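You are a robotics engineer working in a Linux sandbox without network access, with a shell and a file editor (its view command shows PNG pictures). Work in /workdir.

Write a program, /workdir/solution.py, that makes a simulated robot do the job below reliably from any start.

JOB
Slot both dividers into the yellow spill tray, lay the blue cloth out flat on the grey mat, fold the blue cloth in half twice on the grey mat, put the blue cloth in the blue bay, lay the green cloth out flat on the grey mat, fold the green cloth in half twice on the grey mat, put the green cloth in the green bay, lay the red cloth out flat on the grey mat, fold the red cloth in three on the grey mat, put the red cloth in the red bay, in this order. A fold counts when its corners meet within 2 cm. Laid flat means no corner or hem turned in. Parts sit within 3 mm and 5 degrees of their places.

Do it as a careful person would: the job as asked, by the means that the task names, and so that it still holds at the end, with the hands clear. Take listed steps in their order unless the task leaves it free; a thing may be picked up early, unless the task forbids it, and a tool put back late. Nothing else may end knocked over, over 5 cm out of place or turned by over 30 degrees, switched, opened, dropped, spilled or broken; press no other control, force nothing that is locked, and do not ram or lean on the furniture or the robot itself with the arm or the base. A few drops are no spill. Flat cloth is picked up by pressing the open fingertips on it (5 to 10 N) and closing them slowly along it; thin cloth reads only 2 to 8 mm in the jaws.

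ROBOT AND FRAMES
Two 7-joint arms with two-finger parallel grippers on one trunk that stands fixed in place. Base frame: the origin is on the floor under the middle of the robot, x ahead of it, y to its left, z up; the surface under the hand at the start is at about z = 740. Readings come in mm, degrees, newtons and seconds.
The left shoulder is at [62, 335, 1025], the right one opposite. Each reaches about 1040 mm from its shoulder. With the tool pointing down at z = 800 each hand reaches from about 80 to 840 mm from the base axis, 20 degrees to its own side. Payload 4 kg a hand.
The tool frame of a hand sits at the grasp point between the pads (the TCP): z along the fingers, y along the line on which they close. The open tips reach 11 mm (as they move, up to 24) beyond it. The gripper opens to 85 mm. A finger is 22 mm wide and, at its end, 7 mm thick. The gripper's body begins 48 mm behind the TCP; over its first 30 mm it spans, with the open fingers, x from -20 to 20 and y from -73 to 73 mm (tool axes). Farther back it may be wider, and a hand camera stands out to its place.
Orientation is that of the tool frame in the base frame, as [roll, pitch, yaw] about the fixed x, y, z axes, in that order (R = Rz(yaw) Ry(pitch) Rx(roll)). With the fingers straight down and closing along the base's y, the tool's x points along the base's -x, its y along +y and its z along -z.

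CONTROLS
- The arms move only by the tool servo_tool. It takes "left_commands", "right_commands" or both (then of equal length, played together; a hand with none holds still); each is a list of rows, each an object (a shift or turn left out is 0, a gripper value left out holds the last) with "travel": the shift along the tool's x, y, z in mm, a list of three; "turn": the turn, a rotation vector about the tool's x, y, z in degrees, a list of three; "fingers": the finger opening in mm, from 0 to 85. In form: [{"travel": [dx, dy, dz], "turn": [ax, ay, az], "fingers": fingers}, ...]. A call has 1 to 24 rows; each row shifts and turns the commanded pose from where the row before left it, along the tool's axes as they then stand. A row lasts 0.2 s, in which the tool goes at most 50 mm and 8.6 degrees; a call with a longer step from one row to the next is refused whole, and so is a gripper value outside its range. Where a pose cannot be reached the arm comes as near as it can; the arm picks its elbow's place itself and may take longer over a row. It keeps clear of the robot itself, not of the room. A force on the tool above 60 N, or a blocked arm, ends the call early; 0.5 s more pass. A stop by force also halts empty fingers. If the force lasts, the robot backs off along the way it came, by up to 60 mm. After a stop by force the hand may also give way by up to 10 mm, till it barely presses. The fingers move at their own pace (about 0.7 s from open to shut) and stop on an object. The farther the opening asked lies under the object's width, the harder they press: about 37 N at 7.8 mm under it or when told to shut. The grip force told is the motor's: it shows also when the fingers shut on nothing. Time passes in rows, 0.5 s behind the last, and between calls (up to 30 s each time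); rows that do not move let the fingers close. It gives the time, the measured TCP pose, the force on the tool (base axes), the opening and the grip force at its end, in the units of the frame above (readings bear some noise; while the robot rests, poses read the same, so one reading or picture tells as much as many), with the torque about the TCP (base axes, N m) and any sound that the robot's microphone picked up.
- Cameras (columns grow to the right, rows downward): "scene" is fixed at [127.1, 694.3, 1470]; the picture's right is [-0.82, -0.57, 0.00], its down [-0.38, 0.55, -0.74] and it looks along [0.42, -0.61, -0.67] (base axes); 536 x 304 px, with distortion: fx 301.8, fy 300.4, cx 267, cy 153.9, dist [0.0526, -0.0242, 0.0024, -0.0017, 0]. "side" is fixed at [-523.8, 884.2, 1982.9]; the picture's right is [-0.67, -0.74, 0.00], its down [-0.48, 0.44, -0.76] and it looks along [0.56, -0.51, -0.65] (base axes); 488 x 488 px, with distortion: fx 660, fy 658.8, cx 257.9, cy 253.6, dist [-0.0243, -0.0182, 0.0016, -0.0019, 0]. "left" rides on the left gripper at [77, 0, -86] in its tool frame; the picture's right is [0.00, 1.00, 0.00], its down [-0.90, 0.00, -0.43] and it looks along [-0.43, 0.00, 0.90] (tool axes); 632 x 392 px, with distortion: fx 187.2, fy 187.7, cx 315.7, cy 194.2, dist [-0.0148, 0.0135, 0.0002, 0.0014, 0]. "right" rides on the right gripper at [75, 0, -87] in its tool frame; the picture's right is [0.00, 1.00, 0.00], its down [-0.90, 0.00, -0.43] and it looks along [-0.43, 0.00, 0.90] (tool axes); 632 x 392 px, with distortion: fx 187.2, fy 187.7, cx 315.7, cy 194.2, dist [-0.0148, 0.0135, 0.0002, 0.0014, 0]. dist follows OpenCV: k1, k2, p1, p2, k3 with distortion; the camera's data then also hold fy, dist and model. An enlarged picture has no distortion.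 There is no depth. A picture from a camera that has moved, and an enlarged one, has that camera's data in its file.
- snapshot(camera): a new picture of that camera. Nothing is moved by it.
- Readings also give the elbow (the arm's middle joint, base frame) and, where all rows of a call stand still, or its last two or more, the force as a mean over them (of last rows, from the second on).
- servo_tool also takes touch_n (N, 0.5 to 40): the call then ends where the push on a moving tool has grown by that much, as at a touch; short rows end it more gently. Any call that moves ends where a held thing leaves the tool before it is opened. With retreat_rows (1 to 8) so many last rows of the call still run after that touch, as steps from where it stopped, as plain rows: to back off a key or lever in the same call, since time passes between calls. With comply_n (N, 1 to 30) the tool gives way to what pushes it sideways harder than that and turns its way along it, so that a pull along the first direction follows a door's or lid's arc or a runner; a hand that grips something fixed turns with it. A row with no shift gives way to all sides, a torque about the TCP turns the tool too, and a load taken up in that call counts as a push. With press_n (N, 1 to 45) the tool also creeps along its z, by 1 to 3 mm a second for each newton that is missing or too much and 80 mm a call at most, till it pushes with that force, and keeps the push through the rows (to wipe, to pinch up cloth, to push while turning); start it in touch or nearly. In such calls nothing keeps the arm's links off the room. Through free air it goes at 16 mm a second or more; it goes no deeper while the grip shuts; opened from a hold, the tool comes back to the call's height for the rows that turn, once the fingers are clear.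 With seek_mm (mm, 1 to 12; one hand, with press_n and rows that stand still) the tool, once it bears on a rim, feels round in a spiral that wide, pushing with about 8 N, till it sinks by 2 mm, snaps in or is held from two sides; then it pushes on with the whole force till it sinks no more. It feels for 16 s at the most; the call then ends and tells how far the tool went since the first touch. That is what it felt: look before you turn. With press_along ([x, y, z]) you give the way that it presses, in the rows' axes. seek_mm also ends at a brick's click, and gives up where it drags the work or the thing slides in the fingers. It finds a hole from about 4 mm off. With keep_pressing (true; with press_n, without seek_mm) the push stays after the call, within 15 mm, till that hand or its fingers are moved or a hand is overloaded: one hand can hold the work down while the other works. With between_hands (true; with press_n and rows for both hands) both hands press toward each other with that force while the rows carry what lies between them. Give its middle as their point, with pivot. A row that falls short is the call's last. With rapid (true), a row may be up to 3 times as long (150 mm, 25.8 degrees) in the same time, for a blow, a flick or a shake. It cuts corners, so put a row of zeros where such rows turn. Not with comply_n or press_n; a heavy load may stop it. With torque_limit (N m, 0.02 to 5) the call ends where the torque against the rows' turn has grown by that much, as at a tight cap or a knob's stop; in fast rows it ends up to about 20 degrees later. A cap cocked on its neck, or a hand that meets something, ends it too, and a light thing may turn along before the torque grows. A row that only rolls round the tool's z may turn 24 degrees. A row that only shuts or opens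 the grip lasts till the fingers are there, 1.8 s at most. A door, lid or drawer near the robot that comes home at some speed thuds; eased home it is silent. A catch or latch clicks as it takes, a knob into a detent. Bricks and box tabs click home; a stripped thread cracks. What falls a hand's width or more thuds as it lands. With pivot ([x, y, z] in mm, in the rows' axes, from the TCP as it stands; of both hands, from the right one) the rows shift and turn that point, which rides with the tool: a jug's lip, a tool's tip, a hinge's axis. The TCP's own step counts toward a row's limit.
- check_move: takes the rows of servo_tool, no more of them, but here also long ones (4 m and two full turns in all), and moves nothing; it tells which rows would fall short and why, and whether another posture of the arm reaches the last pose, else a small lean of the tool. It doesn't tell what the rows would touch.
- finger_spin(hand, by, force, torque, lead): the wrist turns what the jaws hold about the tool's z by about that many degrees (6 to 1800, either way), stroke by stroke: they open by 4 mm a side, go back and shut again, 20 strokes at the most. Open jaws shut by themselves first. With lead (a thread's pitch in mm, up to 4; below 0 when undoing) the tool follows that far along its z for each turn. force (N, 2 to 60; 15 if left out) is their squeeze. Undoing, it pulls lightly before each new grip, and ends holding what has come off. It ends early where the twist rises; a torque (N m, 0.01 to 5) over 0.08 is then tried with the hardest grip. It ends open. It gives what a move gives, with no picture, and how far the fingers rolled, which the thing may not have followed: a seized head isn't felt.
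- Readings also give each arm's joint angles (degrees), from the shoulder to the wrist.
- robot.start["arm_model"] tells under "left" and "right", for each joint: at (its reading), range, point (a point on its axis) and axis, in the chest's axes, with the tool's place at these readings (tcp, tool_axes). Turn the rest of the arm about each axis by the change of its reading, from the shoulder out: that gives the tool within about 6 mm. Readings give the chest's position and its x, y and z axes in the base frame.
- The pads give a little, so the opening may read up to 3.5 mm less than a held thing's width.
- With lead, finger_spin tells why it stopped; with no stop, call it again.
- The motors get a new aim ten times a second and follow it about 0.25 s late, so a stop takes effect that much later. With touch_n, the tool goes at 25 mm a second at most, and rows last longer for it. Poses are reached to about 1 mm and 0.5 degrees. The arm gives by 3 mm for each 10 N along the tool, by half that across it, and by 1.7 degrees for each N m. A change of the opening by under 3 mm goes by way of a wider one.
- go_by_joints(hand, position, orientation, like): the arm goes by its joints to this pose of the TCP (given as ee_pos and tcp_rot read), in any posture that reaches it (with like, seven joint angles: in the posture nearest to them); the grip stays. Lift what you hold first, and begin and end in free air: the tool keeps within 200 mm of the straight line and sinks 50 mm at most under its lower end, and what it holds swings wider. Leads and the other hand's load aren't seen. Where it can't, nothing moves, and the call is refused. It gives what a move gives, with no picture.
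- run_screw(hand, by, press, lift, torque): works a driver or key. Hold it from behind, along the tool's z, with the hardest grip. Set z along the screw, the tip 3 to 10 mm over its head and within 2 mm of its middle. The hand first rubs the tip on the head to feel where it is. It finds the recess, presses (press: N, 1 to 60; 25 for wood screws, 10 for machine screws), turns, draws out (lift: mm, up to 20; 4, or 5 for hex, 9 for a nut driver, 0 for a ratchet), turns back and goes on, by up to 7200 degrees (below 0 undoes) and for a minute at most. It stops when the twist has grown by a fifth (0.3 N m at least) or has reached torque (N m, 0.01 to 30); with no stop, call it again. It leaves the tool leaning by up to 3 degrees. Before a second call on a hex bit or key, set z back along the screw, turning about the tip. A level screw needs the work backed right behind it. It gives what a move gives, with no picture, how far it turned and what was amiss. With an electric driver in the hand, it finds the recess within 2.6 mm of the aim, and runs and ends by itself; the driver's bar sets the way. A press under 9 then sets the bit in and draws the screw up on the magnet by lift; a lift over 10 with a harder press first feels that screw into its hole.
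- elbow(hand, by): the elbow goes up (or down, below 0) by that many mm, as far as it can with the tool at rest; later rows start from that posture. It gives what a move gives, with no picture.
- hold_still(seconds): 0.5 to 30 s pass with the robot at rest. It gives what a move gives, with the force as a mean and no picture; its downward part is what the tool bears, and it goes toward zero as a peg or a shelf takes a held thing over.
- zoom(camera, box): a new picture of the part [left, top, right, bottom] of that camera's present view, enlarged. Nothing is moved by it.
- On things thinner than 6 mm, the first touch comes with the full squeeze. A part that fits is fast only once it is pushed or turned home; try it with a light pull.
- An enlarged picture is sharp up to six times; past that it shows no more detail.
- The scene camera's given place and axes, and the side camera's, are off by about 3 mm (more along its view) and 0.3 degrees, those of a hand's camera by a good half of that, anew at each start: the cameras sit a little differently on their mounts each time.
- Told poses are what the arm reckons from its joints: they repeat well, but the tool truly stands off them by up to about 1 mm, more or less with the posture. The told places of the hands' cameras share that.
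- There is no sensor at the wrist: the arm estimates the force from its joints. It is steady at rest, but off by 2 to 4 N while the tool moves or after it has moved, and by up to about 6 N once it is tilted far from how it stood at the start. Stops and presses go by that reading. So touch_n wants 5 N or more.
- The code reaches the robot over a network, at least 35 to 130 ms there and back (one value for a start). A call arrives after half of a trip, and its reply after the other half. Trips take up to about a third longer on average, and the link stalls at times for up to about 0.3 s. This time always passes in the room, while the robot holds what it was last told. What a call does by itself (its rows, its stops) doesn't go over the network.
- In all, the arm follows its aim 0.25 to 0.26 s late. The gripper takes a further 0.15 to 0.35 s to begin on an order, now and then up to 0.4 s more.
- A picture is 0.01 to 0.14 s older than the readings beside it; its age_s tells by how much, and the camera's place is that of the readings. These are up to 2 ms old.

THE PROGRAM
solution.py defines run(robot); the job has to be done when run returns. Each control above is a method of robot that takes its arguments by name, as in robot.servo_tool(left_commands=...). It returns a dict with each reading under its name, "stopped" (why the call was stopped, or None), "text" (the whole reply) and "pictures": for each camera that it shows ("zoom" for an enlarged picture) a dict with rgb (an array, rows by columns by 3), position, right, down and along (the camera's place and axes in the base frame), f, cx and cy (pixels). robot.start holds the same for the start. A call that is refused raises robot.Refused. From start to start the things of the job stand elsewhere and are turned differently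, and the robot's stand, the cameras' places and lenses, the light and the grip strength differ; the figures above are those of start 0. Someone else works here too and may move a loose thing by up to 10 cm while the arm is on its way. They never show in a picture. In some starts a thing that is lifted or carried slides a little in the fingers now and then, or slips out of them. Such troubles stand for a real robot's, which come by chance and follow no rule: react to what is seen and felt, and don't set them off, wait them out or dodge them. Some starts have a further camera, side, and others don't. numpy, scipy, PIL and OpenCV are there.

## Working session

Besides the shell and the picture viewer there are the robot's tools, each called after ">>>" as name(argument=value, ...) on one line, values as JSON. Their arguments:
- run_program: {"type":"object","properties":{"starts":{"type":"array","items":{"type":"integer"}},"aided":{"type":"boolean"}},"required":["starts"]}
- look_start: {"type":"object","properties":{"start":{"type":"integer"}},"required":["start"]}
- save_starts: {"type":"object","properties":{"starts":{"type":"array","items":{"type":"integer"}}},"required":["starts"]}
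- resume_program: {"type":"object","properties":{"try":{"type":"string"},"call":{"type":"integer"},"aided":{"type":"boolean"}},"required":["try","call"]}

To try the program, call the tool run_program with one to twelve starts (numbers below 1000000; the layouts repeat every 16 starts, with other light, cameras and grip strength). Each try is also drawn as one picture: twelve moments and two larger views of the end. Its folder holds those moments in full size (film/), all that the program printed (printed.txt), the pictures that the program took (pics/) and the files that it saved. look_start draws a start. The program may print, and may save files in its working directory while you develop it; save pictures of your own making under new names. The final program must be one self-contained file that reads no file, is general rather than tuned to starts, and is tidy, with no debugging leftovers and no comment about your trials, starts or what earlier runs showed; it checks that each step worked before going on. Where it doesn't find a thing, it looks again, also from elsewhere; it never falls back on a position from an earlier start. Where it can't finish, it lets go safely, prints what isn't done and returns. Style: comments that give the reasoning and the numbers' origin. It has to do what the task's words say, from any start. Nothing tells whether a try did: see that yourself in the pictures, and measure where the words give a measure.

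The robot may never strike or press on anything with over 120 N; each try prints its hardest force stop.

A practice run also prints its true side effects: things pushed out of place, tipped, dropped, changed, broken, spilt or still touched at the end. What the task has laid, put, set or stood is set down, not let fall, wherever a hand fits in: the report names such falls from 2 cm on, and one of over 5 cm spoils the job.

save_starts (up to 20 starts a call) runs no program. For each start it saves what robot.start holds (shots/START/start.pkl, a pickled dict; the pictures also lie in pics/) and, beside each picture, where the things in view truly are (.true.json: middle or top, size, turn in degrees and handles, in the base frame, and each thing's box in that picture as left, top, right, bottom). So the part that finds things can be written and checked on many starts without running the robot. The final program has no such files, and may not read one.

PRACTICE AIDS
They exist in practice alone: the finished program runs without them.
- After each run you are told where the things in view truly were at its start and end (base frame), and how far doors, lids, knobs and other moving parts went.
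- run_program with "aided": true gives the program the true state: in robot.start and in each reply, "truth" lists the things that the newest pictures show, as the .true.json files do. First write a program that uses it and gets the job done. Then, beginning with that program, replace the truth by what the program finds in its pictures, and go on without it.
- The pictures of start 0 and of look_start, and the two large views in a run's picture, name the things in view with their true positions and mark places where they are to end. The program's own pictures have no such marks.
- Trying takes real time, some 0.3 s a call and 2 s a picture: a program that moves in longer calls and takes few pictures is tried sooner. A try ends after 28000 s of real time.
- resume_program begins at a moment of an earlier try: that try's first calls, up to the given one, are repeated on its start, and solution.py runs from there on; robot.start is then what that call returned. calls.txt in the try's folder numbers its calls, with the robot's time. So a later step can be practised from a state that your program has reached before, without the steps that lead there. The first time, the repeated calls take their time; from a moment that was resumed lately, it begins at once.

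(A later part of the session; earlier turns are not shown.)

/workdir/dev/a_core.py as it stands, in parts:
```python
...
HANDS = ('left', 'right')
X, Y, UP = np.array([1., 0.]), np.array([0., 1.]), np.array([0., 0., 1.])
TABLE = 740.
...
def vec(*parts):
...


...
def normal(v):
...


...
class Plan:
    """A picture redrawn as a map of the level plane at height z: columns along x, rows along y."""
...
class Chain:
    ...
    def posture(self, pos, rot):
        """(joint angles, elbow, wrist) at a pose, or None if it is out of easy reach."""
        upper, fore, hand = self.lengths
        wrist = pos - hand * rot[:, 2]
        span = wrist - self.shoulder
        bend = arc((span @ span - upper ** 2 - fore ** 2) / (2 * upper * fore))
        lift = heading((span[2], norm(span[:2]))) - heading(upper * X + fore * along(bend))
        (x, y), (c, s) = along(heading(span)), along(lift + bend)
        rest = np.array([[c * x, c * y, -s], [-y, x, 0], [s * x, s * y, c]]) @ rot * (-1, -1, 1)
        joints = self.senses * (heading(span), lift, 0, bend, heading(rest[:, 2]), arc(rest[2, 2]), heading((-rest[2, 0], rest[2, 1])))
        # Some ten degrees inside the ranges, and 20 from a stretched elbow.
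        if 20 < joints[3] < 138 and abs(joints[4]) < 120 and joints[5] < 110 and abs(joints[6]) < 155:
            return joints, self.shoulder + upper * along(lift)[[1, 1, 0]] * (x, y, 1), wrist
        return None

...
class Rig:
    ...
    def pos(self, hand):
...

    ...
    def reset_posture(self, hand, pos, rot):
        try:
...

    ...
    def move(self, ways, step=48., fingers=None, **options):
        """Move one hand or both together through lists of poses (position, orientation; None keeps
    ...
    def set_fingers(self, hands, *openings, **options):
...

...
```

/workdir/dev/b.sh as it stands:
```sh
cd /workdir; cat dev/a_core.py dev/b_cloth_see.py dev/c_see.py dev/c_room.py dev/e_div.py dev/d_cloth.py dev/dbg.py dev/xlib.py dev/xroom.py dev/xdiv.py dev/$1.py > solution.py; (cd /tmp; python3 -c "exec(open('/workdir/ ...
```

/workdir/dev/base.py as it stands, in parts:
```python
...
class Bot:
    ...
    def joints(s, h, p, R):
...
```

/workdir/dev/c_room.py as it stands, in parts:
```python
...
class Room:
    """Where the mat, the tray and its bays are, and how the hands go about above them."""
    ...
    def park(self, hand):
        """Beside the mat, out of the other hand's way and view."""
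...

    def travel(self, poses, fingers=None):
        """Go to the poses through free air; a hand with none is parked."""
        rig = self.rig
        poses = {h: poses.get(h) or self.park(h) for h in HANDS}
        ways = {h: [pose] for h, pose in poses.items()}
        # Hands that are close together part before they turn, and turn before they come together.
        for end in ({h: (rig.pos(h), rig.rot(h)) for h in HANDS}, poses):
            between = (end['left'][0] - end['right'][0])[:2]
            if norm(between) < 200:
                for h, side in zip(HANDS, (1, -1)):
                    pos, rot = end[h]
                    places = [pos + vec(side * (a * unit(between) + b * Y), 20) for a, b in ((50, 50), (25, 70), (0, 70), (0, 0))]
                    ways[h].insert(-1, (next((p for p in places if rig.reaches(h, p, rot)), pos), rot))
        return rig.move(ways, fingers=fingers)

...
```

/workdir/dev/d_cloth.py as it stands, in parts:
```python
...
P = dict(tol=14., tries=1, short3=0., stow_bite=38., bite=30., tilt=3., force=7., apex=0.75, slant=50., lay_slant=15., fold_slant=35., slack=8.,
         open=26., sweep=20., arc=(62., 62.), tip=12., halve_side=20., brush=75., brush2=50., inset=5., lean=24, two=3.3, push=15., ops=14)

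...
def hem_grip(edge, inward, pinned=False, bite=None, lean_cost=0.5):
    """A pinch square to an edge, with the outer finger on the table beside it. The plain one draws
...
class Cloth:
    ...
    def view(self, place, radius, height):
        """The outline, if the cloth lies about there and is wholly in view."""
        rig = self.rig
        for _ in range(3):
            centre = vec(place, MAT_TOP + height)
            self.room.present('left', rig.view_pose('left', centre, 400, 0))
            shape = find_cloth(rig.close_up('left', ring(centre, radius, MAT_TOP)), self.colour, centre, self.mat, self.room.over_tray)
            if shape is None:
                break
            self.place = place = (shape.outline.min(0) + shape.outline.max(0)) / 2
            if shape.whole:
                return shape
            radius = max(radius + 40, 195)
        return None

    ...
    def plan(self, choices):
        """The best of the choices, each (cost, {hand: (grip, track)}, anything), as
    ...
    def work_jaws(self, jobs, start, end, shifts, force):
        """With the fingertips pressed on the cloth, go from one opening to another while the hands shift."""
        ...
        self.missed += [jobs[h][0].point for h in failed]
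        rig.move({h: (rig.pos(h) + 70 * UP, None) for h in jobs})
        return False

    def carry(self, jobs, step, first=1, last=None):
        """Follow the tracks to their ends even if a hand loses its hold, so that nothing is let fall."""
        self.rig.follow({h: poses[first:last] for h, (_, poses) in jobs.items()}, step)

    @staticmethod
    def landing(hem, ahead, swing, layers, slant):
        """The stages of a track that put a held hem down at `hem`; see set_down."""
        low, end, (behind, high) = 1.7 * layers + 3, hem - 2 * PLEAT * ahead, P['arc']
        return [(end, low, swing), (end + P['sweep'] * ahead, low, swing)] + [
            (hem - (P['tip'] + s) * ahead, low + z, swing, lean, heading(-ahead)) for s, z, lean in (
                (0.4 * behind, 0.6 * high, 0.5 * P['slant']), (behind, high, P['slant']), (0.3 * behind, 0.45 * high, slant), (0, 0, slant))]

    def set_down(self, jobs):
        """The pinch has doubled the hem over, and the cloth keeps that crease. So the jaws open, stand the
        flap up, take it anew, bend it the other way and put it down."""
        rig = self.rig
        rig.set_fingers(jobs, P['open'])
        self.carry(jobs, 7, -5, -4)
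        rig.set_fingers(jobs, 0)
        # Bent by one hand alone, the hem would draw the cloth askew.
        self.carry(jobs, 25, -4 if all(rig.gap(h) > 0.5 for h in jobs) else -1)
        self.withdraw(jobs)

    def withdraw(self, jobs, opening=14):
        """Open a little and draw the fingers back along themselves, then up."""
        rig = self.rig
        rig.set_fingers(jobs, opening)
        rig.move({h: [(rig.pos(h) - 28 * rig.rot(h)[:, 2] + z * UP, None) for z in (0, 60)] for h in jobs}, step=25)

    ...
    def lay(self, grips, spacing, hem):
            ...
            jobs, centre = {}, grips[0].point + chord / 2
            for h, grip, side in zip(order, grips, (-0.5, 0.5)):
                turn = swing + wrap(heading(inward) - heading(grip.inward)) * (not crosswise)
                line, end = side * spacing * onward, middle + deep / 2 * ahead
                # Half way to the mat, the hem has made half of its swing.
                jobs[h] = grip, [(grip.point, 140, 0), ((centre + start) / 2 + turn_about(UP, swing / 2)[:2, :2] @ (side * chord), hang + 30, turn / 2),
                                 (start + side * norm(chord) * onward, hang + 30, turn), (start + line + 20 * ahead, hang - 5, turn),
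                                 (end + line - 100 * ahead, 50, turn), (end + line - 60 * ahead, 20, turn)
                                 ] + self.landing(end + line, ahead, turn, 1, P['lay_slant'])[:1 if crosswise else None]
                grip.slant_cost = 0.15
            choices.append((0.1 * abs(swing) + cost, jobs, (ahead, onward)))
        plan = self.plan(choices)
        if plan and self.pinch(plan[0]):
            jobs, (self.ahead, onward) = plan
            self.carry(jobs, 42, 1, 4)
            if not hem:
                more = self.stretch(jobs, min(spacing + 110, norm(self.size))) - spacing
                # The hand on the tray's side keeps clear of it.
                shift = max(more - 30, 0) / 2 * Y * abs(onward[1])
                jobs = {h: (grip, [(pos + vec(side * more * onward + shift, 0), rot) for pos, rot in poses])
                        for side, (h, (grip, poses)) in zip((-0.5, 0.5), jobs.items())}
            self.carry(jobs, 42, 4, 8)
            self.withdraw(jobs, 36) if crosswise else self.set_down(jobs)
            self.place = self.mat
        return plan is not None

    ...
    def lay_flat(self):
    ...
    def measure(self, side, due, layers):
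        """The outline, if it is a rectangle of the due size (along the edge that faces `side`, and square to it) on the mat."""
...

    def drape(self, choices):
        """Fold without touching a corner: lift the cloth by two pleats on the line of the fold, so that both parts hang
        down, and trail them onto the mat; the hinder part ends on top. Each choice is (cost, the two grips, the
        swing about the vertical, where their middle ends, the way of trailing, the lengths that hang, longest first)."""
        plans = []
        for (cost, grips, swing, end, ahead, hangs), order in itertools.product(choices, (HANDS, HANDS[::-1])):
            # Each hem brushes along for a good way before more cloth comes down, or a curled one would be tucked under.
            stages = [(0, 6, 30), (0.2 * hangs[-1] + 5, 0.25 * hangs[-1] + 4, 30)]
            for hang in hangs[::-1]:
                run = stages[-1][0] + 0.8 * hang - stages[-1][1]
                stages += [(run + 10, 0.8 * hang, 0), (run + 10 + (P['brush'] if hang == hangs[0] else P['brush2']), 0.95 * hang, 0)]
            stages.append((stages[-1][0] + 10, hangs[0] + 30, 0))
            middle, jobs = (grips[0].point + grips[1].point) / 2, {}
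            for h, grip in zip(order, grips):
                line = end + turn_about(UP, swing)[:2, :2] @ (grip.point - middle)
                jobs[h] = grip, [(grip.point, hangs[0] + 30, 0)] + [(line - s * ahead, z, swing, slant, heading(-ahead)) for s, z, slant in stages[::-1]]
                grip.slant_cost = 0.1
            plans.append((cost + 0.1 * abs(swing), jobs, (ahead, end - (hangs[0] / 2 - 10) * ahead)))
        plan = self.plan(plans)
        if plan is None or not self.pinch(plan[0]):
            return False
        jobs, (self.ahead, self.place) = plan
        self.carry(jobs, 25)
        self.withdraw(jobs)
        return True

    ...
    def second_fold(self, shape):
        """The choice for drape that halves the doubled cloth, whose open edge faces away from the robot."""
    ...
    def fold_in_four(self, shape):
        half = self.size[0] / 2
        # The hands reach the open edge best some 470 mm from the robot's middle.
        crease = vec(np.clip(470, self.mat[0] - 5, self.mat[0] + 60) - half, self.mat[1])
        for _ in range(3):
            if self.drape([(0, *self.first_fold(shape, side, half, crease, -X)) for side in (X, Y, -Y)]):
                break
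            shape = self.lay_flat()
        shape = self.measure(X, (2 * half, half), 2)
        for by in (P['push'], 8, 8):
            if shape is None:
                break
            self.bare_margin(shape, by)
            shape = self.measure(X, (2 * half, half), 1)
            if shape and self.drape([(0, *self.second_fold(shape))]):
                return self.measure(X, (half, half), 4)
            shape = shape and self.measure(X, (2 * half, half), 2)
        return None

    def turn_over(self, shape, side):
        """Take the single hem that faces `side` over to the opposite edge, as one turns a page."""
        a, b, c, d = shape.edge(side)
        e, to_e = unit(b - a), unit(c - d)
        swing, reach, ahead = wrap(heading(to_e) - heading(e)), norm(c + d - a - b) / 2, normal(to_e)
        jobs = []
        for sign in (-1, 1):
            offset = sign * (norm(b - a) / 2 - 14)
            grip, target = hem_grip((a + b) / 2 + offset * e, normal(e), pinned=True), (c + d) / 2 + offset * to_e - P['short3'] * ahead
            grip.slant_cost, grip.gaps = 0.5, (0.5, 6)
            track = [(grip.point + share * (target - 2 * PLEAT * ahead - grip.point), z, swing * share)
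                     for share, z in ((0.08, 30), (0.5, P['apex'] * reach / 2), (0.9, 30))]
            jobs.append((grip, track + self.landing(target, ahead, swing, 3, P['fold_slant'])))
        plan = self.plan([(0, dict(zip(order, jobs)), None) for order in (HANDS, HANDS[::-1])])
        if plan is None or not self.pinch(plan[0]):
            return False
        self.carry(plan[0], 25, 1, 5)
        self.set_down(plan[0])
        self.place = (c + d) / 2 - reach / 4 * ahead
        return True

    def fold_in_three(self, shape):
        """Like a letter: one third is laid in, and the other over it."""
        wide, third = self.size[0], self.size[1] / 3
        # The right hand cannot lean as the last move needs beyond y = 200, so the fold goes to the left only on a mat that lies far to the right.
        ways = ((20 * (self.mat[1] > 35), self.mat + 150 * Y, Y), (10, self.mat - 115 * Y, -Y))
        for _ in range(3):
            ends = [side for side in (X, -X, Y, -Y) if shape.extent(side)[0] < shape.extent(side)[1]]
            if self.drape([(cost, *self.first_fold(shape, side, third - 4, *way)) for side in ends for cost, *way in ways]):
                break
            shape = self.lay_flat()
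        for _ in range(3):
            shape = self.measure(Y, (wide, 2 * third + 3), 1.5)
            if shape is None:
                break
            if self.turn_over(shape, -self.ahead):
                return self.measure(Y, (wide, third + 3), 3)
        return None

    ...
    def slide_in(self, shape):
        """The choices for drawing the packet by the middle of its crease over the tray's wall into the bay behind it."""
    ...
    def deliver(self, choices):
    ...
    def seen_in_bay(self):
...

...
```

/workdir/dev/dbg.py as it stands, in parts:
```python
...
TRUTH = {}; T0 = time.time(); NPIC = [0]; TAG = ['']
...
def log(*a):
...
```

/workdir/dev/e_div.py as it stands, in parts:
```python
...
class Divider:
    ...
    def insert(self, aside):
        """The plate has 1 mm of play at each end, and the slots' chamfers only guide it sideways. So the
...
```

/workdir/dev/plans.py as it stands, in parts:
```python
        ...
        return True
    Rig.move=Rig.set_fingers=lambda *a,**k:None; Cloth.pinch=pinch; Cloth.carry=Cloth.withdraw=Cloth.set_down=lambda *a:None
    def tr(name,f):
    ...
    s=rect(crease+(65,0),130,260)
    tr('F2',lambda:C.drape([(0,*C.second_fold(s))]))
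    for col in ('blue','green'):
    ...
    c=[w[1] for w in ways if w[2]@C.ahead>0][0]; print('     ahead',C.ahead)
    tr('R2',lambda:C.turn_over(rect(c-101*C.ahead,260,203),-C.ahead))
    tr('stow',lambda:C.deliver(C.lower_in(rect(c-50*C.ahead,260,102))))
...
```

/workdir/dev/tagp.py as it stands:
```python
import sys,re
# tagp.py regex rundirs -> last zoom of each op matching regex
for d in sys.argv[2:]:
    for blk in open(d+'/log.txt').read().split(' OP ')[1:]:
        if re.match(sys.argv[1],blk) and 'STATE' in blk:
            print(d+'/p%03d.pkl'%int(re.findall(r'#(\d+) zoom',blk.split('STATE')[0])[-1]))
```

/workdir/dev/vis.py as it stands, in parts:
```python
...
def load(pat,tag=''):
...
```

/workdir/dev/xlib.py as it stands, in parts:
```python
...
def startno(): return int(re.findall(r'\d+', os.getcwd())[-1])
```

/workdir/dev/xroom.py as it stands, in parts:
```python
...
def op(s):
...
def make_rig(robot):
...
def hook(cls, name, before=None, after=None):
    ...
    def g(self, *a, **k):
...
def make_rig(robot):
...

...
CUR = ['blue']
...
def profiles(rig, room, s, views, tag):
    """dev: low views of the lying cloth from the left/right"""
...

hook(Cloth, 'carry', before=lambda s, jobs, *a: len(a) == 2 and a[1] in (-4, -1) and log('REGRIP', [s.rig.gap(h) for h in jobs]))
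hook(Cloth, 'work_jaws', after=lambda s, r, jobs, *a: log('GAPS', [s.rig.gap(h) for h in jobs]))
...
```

View /tmp/m.png

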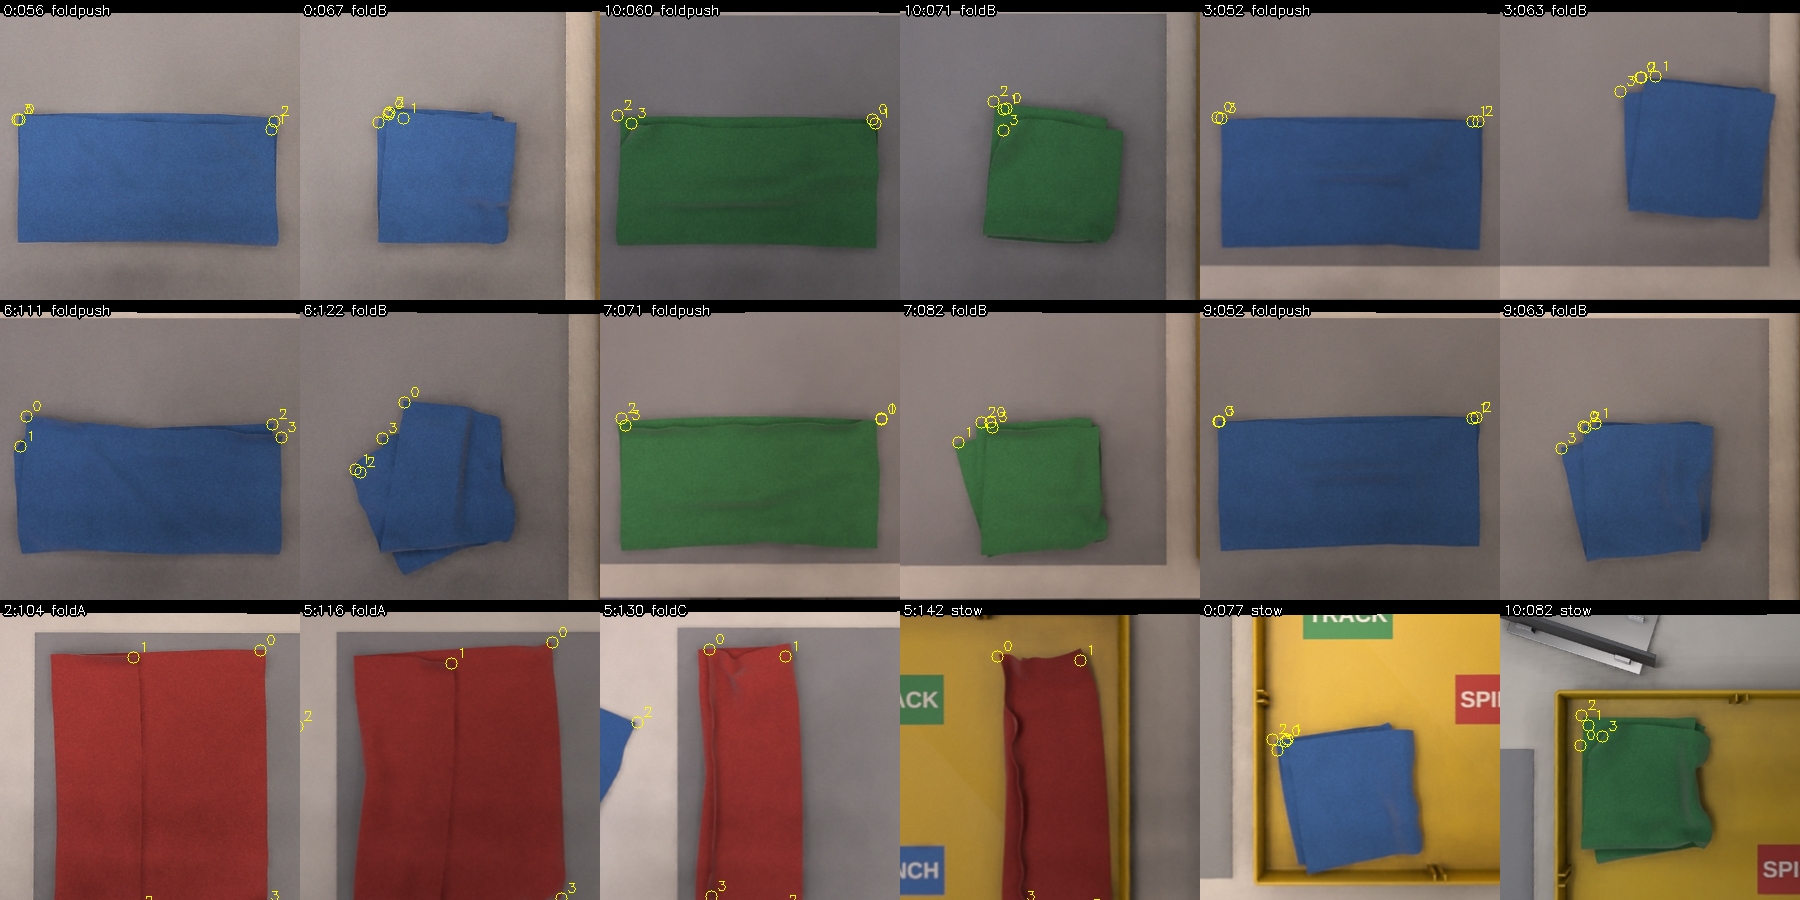

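```bash
cd /workdir; for s in 0 10 3 7 9 6; do echo == $s; grep -h -A22 'OP foldB' runs/041_start$s/log.txt | grep -E ' K |ENDGAP|GAPS' | sed -n '3,8p' | cut -c1-120; done; grep -h -A24 'OP foldA' runs/041_start{0,6}/log.txt | grep -A3 '!!' | cut -c1-420 | head
```

```text
== 0
 302    K [[471, 184, 745], [461, -64, 750], [469, -70, 742], [471, 187, 742]]
 308    K [[471, 184, 745], [461, -64, 750], [469, -70, 742], [471, 187, 742]]
 334    K [[474, 148, 747], [474, -26, 748], [483, -27, 742], [470, 159, 742]]
 334 GAPS [4.0, 3.2]
 360    K [[478, 64, 749], [472, 55, 742], [480, 65, 743], [470, 77, 742]]
 360 ENDGAP [4.0, 3.2]
== 10
 317    K [[467, -112, 753], [463, -115, 753], [472, 139, 744], [464, 125, 744]]
 323    K [[467, -112, 753], [463, -115, 753], [472, 139, 744], [464, 125, 744]]
 347    K [[475, -82, 754], [468, -85, 753], [483, 105, 744], [469, 99, 744]]
 347 GAPS [5.7, 3.9]
 370    K [[477, 4, 742], [476, 7, 743], [486, 14, 749], [457, 6, 747]]
 370 ENDGAP [3.1, 3.9]
== 3
 275    K [[472, 136, 748], [468, -115, 749], [468, -122, 748], [471, 134, 742]]
 283    K [[472, 135, 748], [468, -115, 749], [468, -122, 748], [471, 134, 742]]
 310    K [[468, 110, 746], [472, -84, 751], [472, -98, 747], [465, 115, 742]]
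 310 GAPS [10.4, 7.2]
 337    K [[474, 28, 748], [476, 14, 742], [476, 24, 743], [459, 46, 742]]
 337 ENDGAP [4.4, 3.2]
== 7
 365    K [[467, -65, 752], [468, -67, 747], [468, 191, 744], [461, 183, 755]]
 372    K [[468, -65, 751], [468, -67, 747], [468, 191, 743], [462, 182, 754]]
 397    K [[469, -37, 750], [455, -66, 746], [468, 163, 743], [461, 149, 754]]
 397 GAPS [4.1, 4.3]
 421    K [[466, 75, 742], [446, 107, 742], [467, 84, 745], [461, 68, 760]]
 421 ENDGAP [4.1, 2.9]
== 9
 269    K [[472, 239, 745], [475, -13, 746], [476, -17, 745], [473, 239, 742]]
 277    K [[472, 238, 745], [475, -13, 746], [476, -17, 745], [473, 239, 742]]
 299    K [[463, 213, 747], [476, 17, 746], [479, 14, 745], [466, 217, 742]]
 299 GAPS [7.3, 3.5]
 328    K [[467, 128, 747], [471, 116, 744], [467, 127, 742], [446, 151, 742]]
 328 ENDGAP [5.6, 3.8]
== 6
 616    K [[477, 178, 752], [448, 184, 750], [470, -64, 744], [457, -69, 757]]
 624    K [[475, 179, 752], [448, 184, 751], [469, -64, 744], [453, -69, 758]]
 644    K [[478, 141, 749], [431, 179, 751], [454, -58, 747], [456, -36, 757]]
 644 GAPS [3.5, 3.5]
 665    K [[481, 55, 747], [415, 105, 750], [411, 102, 742], [445, 80, 742]]
 665 ENDGAP [3.5, 3.5]
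 257 #46 t=117.9  L p=[ 363.4   81.1 1008.9] F=[-1.4 -2.4  1.4] gap=14.0 q=[ 78  15  46 101  -8  67 -51] R p=[ 398.5 -255.7  937.8] F=[ 0.6  0.3 -0.1] gap=13.7 q=[ -45   29  -80  119 -140  -56  104] !! the right upper arm leant on something, up to 35 N | stopped in row 11 (right hand): the arm was blocked (upper arm on something outside); the commanded pose is now the measured one
 257    K [[473, 188, 744], [467, -66, 753], [469, -70, 742], [472, 187, 742]]
 260 #47 t=120.7 {'hand': 'left'} L p=[ 370.6   58.3 1053.5] F=[-1.8  0.3  0.4] gap=14.0 q=[ 41  15   0  88   0  78 -41] 
 270 #48 t=129.1 {'hand': 'right'} R p=[ 420.8 -320.8  960.1] F=[1.2 1.1 0.2] gap=13.7 q=[  0  13  -1 109   0  58  -1] 
--
 581 #101 t=245.5  L p=[ 364.    82.7 1006.2] F=[ 2.2  0.6 -1.4] gap=14.4 q=[ 78  15  45 101  -7  66 -52] R p=[ 397.4 -253.5  937.4] F=[ 0.  -1.5  0.6] gap=14.1 q=[ -44   29  -81  119 -139  -56  101] !! the right upper arm leant on something, up to 36 N | stopped in row 11 (right hand): the arm was blocked (upper arm on something outside); the commanded pose is now the measured one
 581    K [[483, 181, 753], [445, 183, 749], [470, -64, 744], [461, -72, 757]]
 584 #102 t=248.4 {'hand': 'left'} L p=[ 370.6   59.7 1052.6] F=[ 1.2  1.  -1.9] gap=14.4 q=[ 41  14   0  88   0  77 -41] 
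 590 #103 t=256.4 {'hand': 'right'} R p=[ 420.3 -320.1  960.3] F=[ 0.5 -0.4 -0.2] gap=14.1 q=[  0  13  -2 109   0  58  -2] 
```

```bash
cd /workdir; for s in 2 5; do echo == $s; grep -h -A40 'OP foldA' runs/041_start$s/log.txt | grep -E ' K |ENDGAP|GAPS|SEEN|#.*press_n' | sed -n '2,14p' | cut -c1-150; done; python3 - <<'E'
import sys,pickle; sys.path.insert(0,'dev')
from a_core import *
import subprocess
fs=subprocess.check_output('python3 dev/tagp.py lay runs/041_start2 runs/041_start8',shell=True).decode().split()
ims=[]
for f in (fs[4],fs[-1]):
    D=pickle.load(open(f,'rb'));p=D['pic'];c=np.array([t for t in D['truth'] if t['name']=='red cloth'][0]['centre'][:2])
    pl=Plan(p,c-165,c+165,743,0.4); g=pl.rgb[...,0].astype(np.float32); g=cv2.GaussianBlur(g,(0,0),2)
    m=np.median(g[200:600,200:600]); ims.append(np.clip((g/m-1)*1200+128,0,255).astype(np.uint8).T[::-1,::-1])
cv2.imwrite('/tmp/m.png',np.hstack(ims))
E
```

```text
== 2
 515    K [[601, 106, 751], [598, -186, 756], [348, -191, 742], [350, 105, 742]]
 522 #97 t=204.7 {'press_n': 7.0} L p=[581.6 -97.4 764.7] F=[-1.8  2.6  7. ] gap=42.0 q=[ 39  66   1  47  -1  67 -39] R p=[366.4 -96.  765.7] F=[-1.1 
 522    K [[602, 106, 751], [598, -186, 756], [348, -191, 742], [350, 105, 742]]
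 542 #98 t=210.2 {'press_n': 7.0} L p=[ 582.5 -100.   766.8] F=[-0.3 -1.8  7.2] gap=3.2 q=[ 40  66   1  47  -1  67 -39] R p=[367.  -96.  767.7] F=[ 0.
 542    K [[604, 96, 751], [598, -173, 756], [346, -169, 742], [350, 96, 742]]
 542 GAPS [2.4, 3.2]
 560    K [[604, -202, 742], [597, -91, 771], [346, -83, 767], [356, -199, 755]]
 573    K [[608, -103, 742], [599, 23, 758], [348, 19, 744], [358, -103, 755]]
 573 ENDGAP [2.4, 2.8]
 577    K [[608, -103, 742], [598, 23, 757], [348, 19, 744], [358, -103, 755]]
 580    K [[608, -103, 742], [598, 23, 757], [348, 19, 744], [358, -103, 755]]
 584    K [[608, -103, 742], [598, 23, 757], [348, 19, 744], [358, -103, 755]]
 585 SEEN 53973 [208. 256. 212. 257.] [1. 3. 3. 1.] [[345, 98], [353, -109], [609, -106], [602, 106]] EXT [219. 259.]
== 5
 567    K [[597, 157, 751], [604, -132, 756], [363, -150, 746], [351, 136, 755]]
 573 #109 t=231.8 {'press_n': 7.0} L p=[590.3 -42.6 764.9] F=[-3.3  0.8  7.3] gap=42.4 q=[ 22  66 -35  56  35  66 124] R p=[374.7 -54.3 765.5] F=[-1.3
 573    K [[597, 157, 751], [604, -132, 756], [363, -150, 747], [351, 137, 755]]
 589 #110 t=237.4 {'press_n': 7.0} L p=[591.6 -41.4 766.9] F=[-1.3  3.8  6.7] gap=2.0 q=[ 22  66 -35  56  36  66 124] R p=[375.9 -54.5 767.6] F=[-1.6 
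 589    K [[602, 144, 751], [607, -118, 757], [358, -131, 747], [354, 128, 756]]
 589 GAPS [4.8, 2.0]
 606    K [[612, -132, 748], [592, -45, 767], [345, -26, 762], [362, -137, 742]]
 616    K [[613, -38, 748], [590, 63, 758], [343, 75, 750], [359, -48, 744]]
 616 ENDGAP [2.0, 2.0]
 619    K [[613, -38, 748], [590, 62, 758], [343, 74, 748], [359, -48, 744]]
 623    K [[613, -38, 748], [590, 62, 758], [343, 74, 748], [359, -48, 744]]
 628    K [[613, -38, 748], [590, 62, 758], [343, 74, 748], [359, -48, 744]]
 630 SEEN 51467 [210. 255. 192. 260.] [5. 6. 4. 0.] [[342, 156], [360, -53], [614, -42], [601, 150]] EXT [216. 263.]
```

View /tmp/m.png

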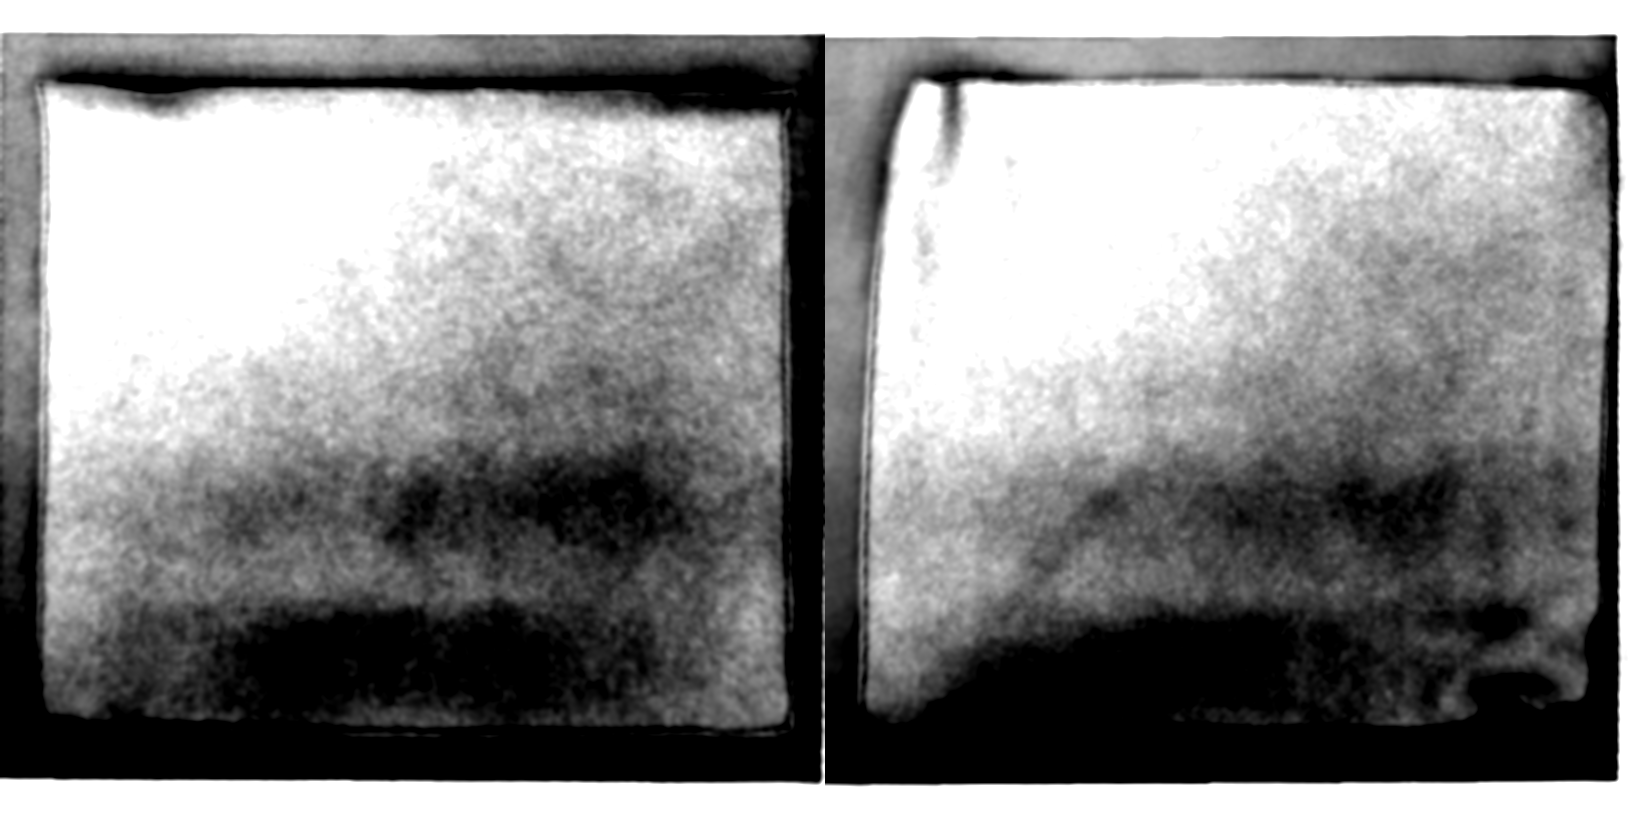

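```bash
cd /workdir; cp dev/d_cloth.py dev/old7_d_cloth.py; python3 - <<'E'
s=open('dev/d_cloth.py').read()
def rep(a,b):
    global s
    assert s.count(a)==1,(s.count(a),a)
    s=s.replace(a,b)
rep("push=15., ops=14)","push=15., ops=14,\n         iron_lay=True, shut=10., over=6., bite2=32., lift=3., part=102., side2=14.)")
rep('''    def withdraw(self, jobs, opening=14):''','''    @staticmethod
    def ironing(hem, ahead, swing, layers):
        return [(hem - s * ahead, 1.7 * layers + z, swing) for s, z in ((32, 3), (36, 28), (64, 28), (64, P['lift']), (16, P['lift']))]

    def iron(self, jobs, ahead):
        rig = self.rig
        rig.set_fingers(jobs, 25)
        self.carry(jobs, 25, -4, -1)
        self.carry(jobs, 8, -1)
        self.work_jaws(jobs, {h: 25 for h in jobs}, P['shut'], {h: -ahead * (25 - P['shut']) / 2 for h in jobs}, 5)
        rig.move({h: (rig.pos(h) + 60 * UP, None) for h in jobs}, step=25)

    def withdraw(self, jobs, opening=14):''')
rep("] + self.landing(end + line, ahead, turn, 1, P['lay_slant'])[:1 if crosswise else None]",
    "] + (self.ironing(end + line, ahead, turn, 1) if P['iron_lay'] else self.landing(end + line, ahead, turn, 1, P['lay_slant']))[:1 if crosswise else None]")
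rep("self.withdraw(jobs, 36) if crosswise else self.set_down(jobs)","self.withdraw(jobs, 36) if crosswise else self.iron(jobs, self.ahead) if P['iron_lay'] else self.set_down(jobs)")
i=s.index("        for by in (P['push'], 8, 8):"); j=s.index("    def turn_over(")
s=s[:i]+'''        for _ in range(3):
            if shape is None:
                break
            if self.turn_over(shape, -Y, 4):
                return self.measure(X, (half, half), 4)
            shape = self.measure(X, (2 * half, half), 2)
        return None

'''+s[j:]
rep("def turn_over(self, shape, side):","def turn_over(self, shape, side, layers):")
rep("""            grip, target = hem_grip((a + b) / 2 + offset * e, normal(e), pinned=True), (c + d) / 2 + offset * to_e - P['short3'] * ahead
            grip.slant_cost, grip.gaps = 0.5, (0.5, 6)
""","""            # Of two layers, a leaning finger lets the lower hem slip through; at the crease that does no harm.
            loose = layers == 4 and offset * e @ X > 0
            grip = hem_grip((a + b) / 2 + offset * e, normal(e), True, P['bite2'] if layers == 4 else None, 3 if loose else 0.5)
            target = (c + d) / 2 + offset * to_e + P['over'] * ahead
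            grip.gaps = 0.5, 12
""")
rep("self.landing(target, ahead, swing, 3, P['fold_slant'])","self.ironing(target, ahead, swing, layers)")
rep("""        self.set_down(plan[0])
""","""        self.iron(plan[0], ahead)
""")
rep("self.turn_over(shape, -self.ahead)","self.turn_over(shape, -self.ahead, 3)")
rep("third - 4, *way","P['part'], *way")
rep("shape = self.measure(Y, (wide, 2 * third + 3), 1.5)","shape = self.measure(Y, (wide, 2 * third + 6), 1.5)")
open('dev/d_cloth.py','w').write(s)
s=open('dev/a_core.py').read()
rep("""        # Some ten degrees inside the ranges, and 20 from a stretched elbow.
        if 20 < joints[3] < 138 and abs(joints[4]) < 120 and joints[5] < 110""","""        # Some ten degrees inside the ranges, and clear of a straight elbow or wrist, where the arm swings about.
        if 20 < joints[3] < 138 and abs(joints[4]) < 120 and 16 < joints[5] < 110""")
open('dev/a_core.py','w').write(s)
s=open('dev/xroom.py').read()
rep("hook(Cloth, 'carry', before=lambda s, jobs, *a: len(a) == 2 and a[1] in (-4, -1) and log(","hook(Cloth, 'carry', before=lambda s, jobs, *a: len(a) == 2 and a[1] in (-4, -1) and a[0] > 20 and log(")
open('dev/xroom.py','w').write(s)
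s=open('dev/plans.py').read()
rep("C.drape([(0,*C.second_fold(s))])","C.turn_over(s,-Y,4)"); rep("260,203),-C.ahead)","260,203),-C.ahead,3)"); rep("Cloth.carry=","Cloth.iron=Cloth.carry=")
open('dev/plans.py','w').write(s)
E
python3 dev/plans.py | grep -E 'F1|F2|NOPLAN'
cat > dev/x23.py <<'E'
def quick_room(rig):
    room = Room(rig); room.mat = vec(TRUTH['grey mat']['top'][:2]); room.tray = vec(room.mat + (30, -350), 0)
    room.labels = {'blue': vec(-85, 67), 'green': vec(85, 67), 'red': vec(0, -83)}
    for h in HANDS: rig.reset_posture(h, *room.park(h))
    return room
def run(robot):
    rig = make_rig(robot); room = quick_room(rig); CUR[0] = None; n = startno()
    LIMIT[0] = 125; P['shut'] = (10, 5, 15)[n % 3]; log('VAR', P['shut'])
    c = 'blue'
    op('begin ' + c); C = Cloth(rig, room, c); CUR[0] = c; C.place = vec(TRUTH[c + ' cloth']['centre'][:2])
    try:
        s = C.fold_in_four(C.lay_flat())
        if s: profiles(rig, room, s, [('left', -90)], 'side'); C.deliver(C.slide_in(s)); C.seen_in_bay()
    except Trouble as e: log('!! TROUBLE', e)
E
bash dev/b.sh x23
```

```text
   F1 ['R[0,0,0,0,0,30,30] L[0,0,0,0,0,17,18]'] 
   F2 ['R[24,24,24,24,24,24,24,24,24] L[3,3,3,3,3,3,3,3,3]'] 
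   F1 ['R[0,0,0,0,0,30,24] L[0,0,0,0,0,24,24]'] 
   F2 ['L[24,24,24,24,24,24,24,24,19] R[3,3,3,3,3,3,3,3,3]'] 
   F1 ['R[0,0,0,0,0,23,18] L[0,0,0,0,0,30,30]'] 
   F2 ['L[16,16,16,16,16,16,16,16,16] R[3,3,3,3,3,3,3,3,3]'] 
   F1 ['R[0,0,0,0,0,30,30] L[0,0,0,0,0,11,9]'] 
   F2 ['R[16,16,16,16,16,16,16,16,16] L[3,3,3,3,3,3,3,3,3]'] 
   F1 ['R[0,0,0,0,0,30,30] L[0,0,0,0,0,17,18]'] 
   F2 ['R[24,24,24,24,24,24,24,24,24] L[3,3,3,3,3,3,3,3,3]'] 
   F1 ['R[0,0,0,0,0,30,30] L[0,0,0,0,0,10,9]'] 
   F2 ['R[16,16,16,16,16,16,16,16,16] L[3,3,3,3,3,3,3,3,3]'] 
   F1 ['R[0,0,0,0,0,30,24] L[0,0,0,0,0,24,24]'] 
   F2 ['L[24,24,24,24,24,24,24,24,19] R[3,3,3,3,3,3,3,3,3]'] 
   F1 ['R[0,0,0,0,0,23,18] L[0,0,0,0,0,30,30]'] 
   F2 ['L[16,16,16,16,16,16,16,16,16] R[3,3,3,3,3,3,3,3,3]'] 
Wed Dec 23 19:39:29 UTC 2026
```

```bash
cd /workdir; python3 - <<'E'
s=open('dev/d_cloth.py').read()
def rep(a,b):
    global s
    assert s.count(a)==1,(s.count(a),a)
    s=s.replace(a,b)
rep("stages = [(0, 6, 30), (0.2 * hangs[-1] + 5, 0.25 * hangs[-1] + 4, 30)]","slant = 30 if ahead[1] else 8\n            stages = [(0, 6, slant), (0.2 * hangs[-1] + 5, 0.25 * hangs[-1] + 4, slant)]")
open('dev/d_cloth.py','w').write(s)
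s=open('dev/c_room.py').read()
rep("""        ways = {h: [pose] for h, pose in poses.items()}
""","""        ways = {h: [pose] for h, pose in poses.items()}
        # From a straight or overturned wrist, the elbow would swing far out on the way.
        for h in HANDS:
            if rig.reply[h + '_joint angles'][5] < 8:
                rig.move({h: (vec(rig.pos(h)[:2], max(rig.pos(h)[2], TABLE + 180)), None)})
                rig.reset_posture(h, *self.park(h))
""")
open('dev/c_room.py','w').write(s)
E
bash dev/b.sh x23
```

```text
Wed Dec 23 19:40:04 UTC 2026
```

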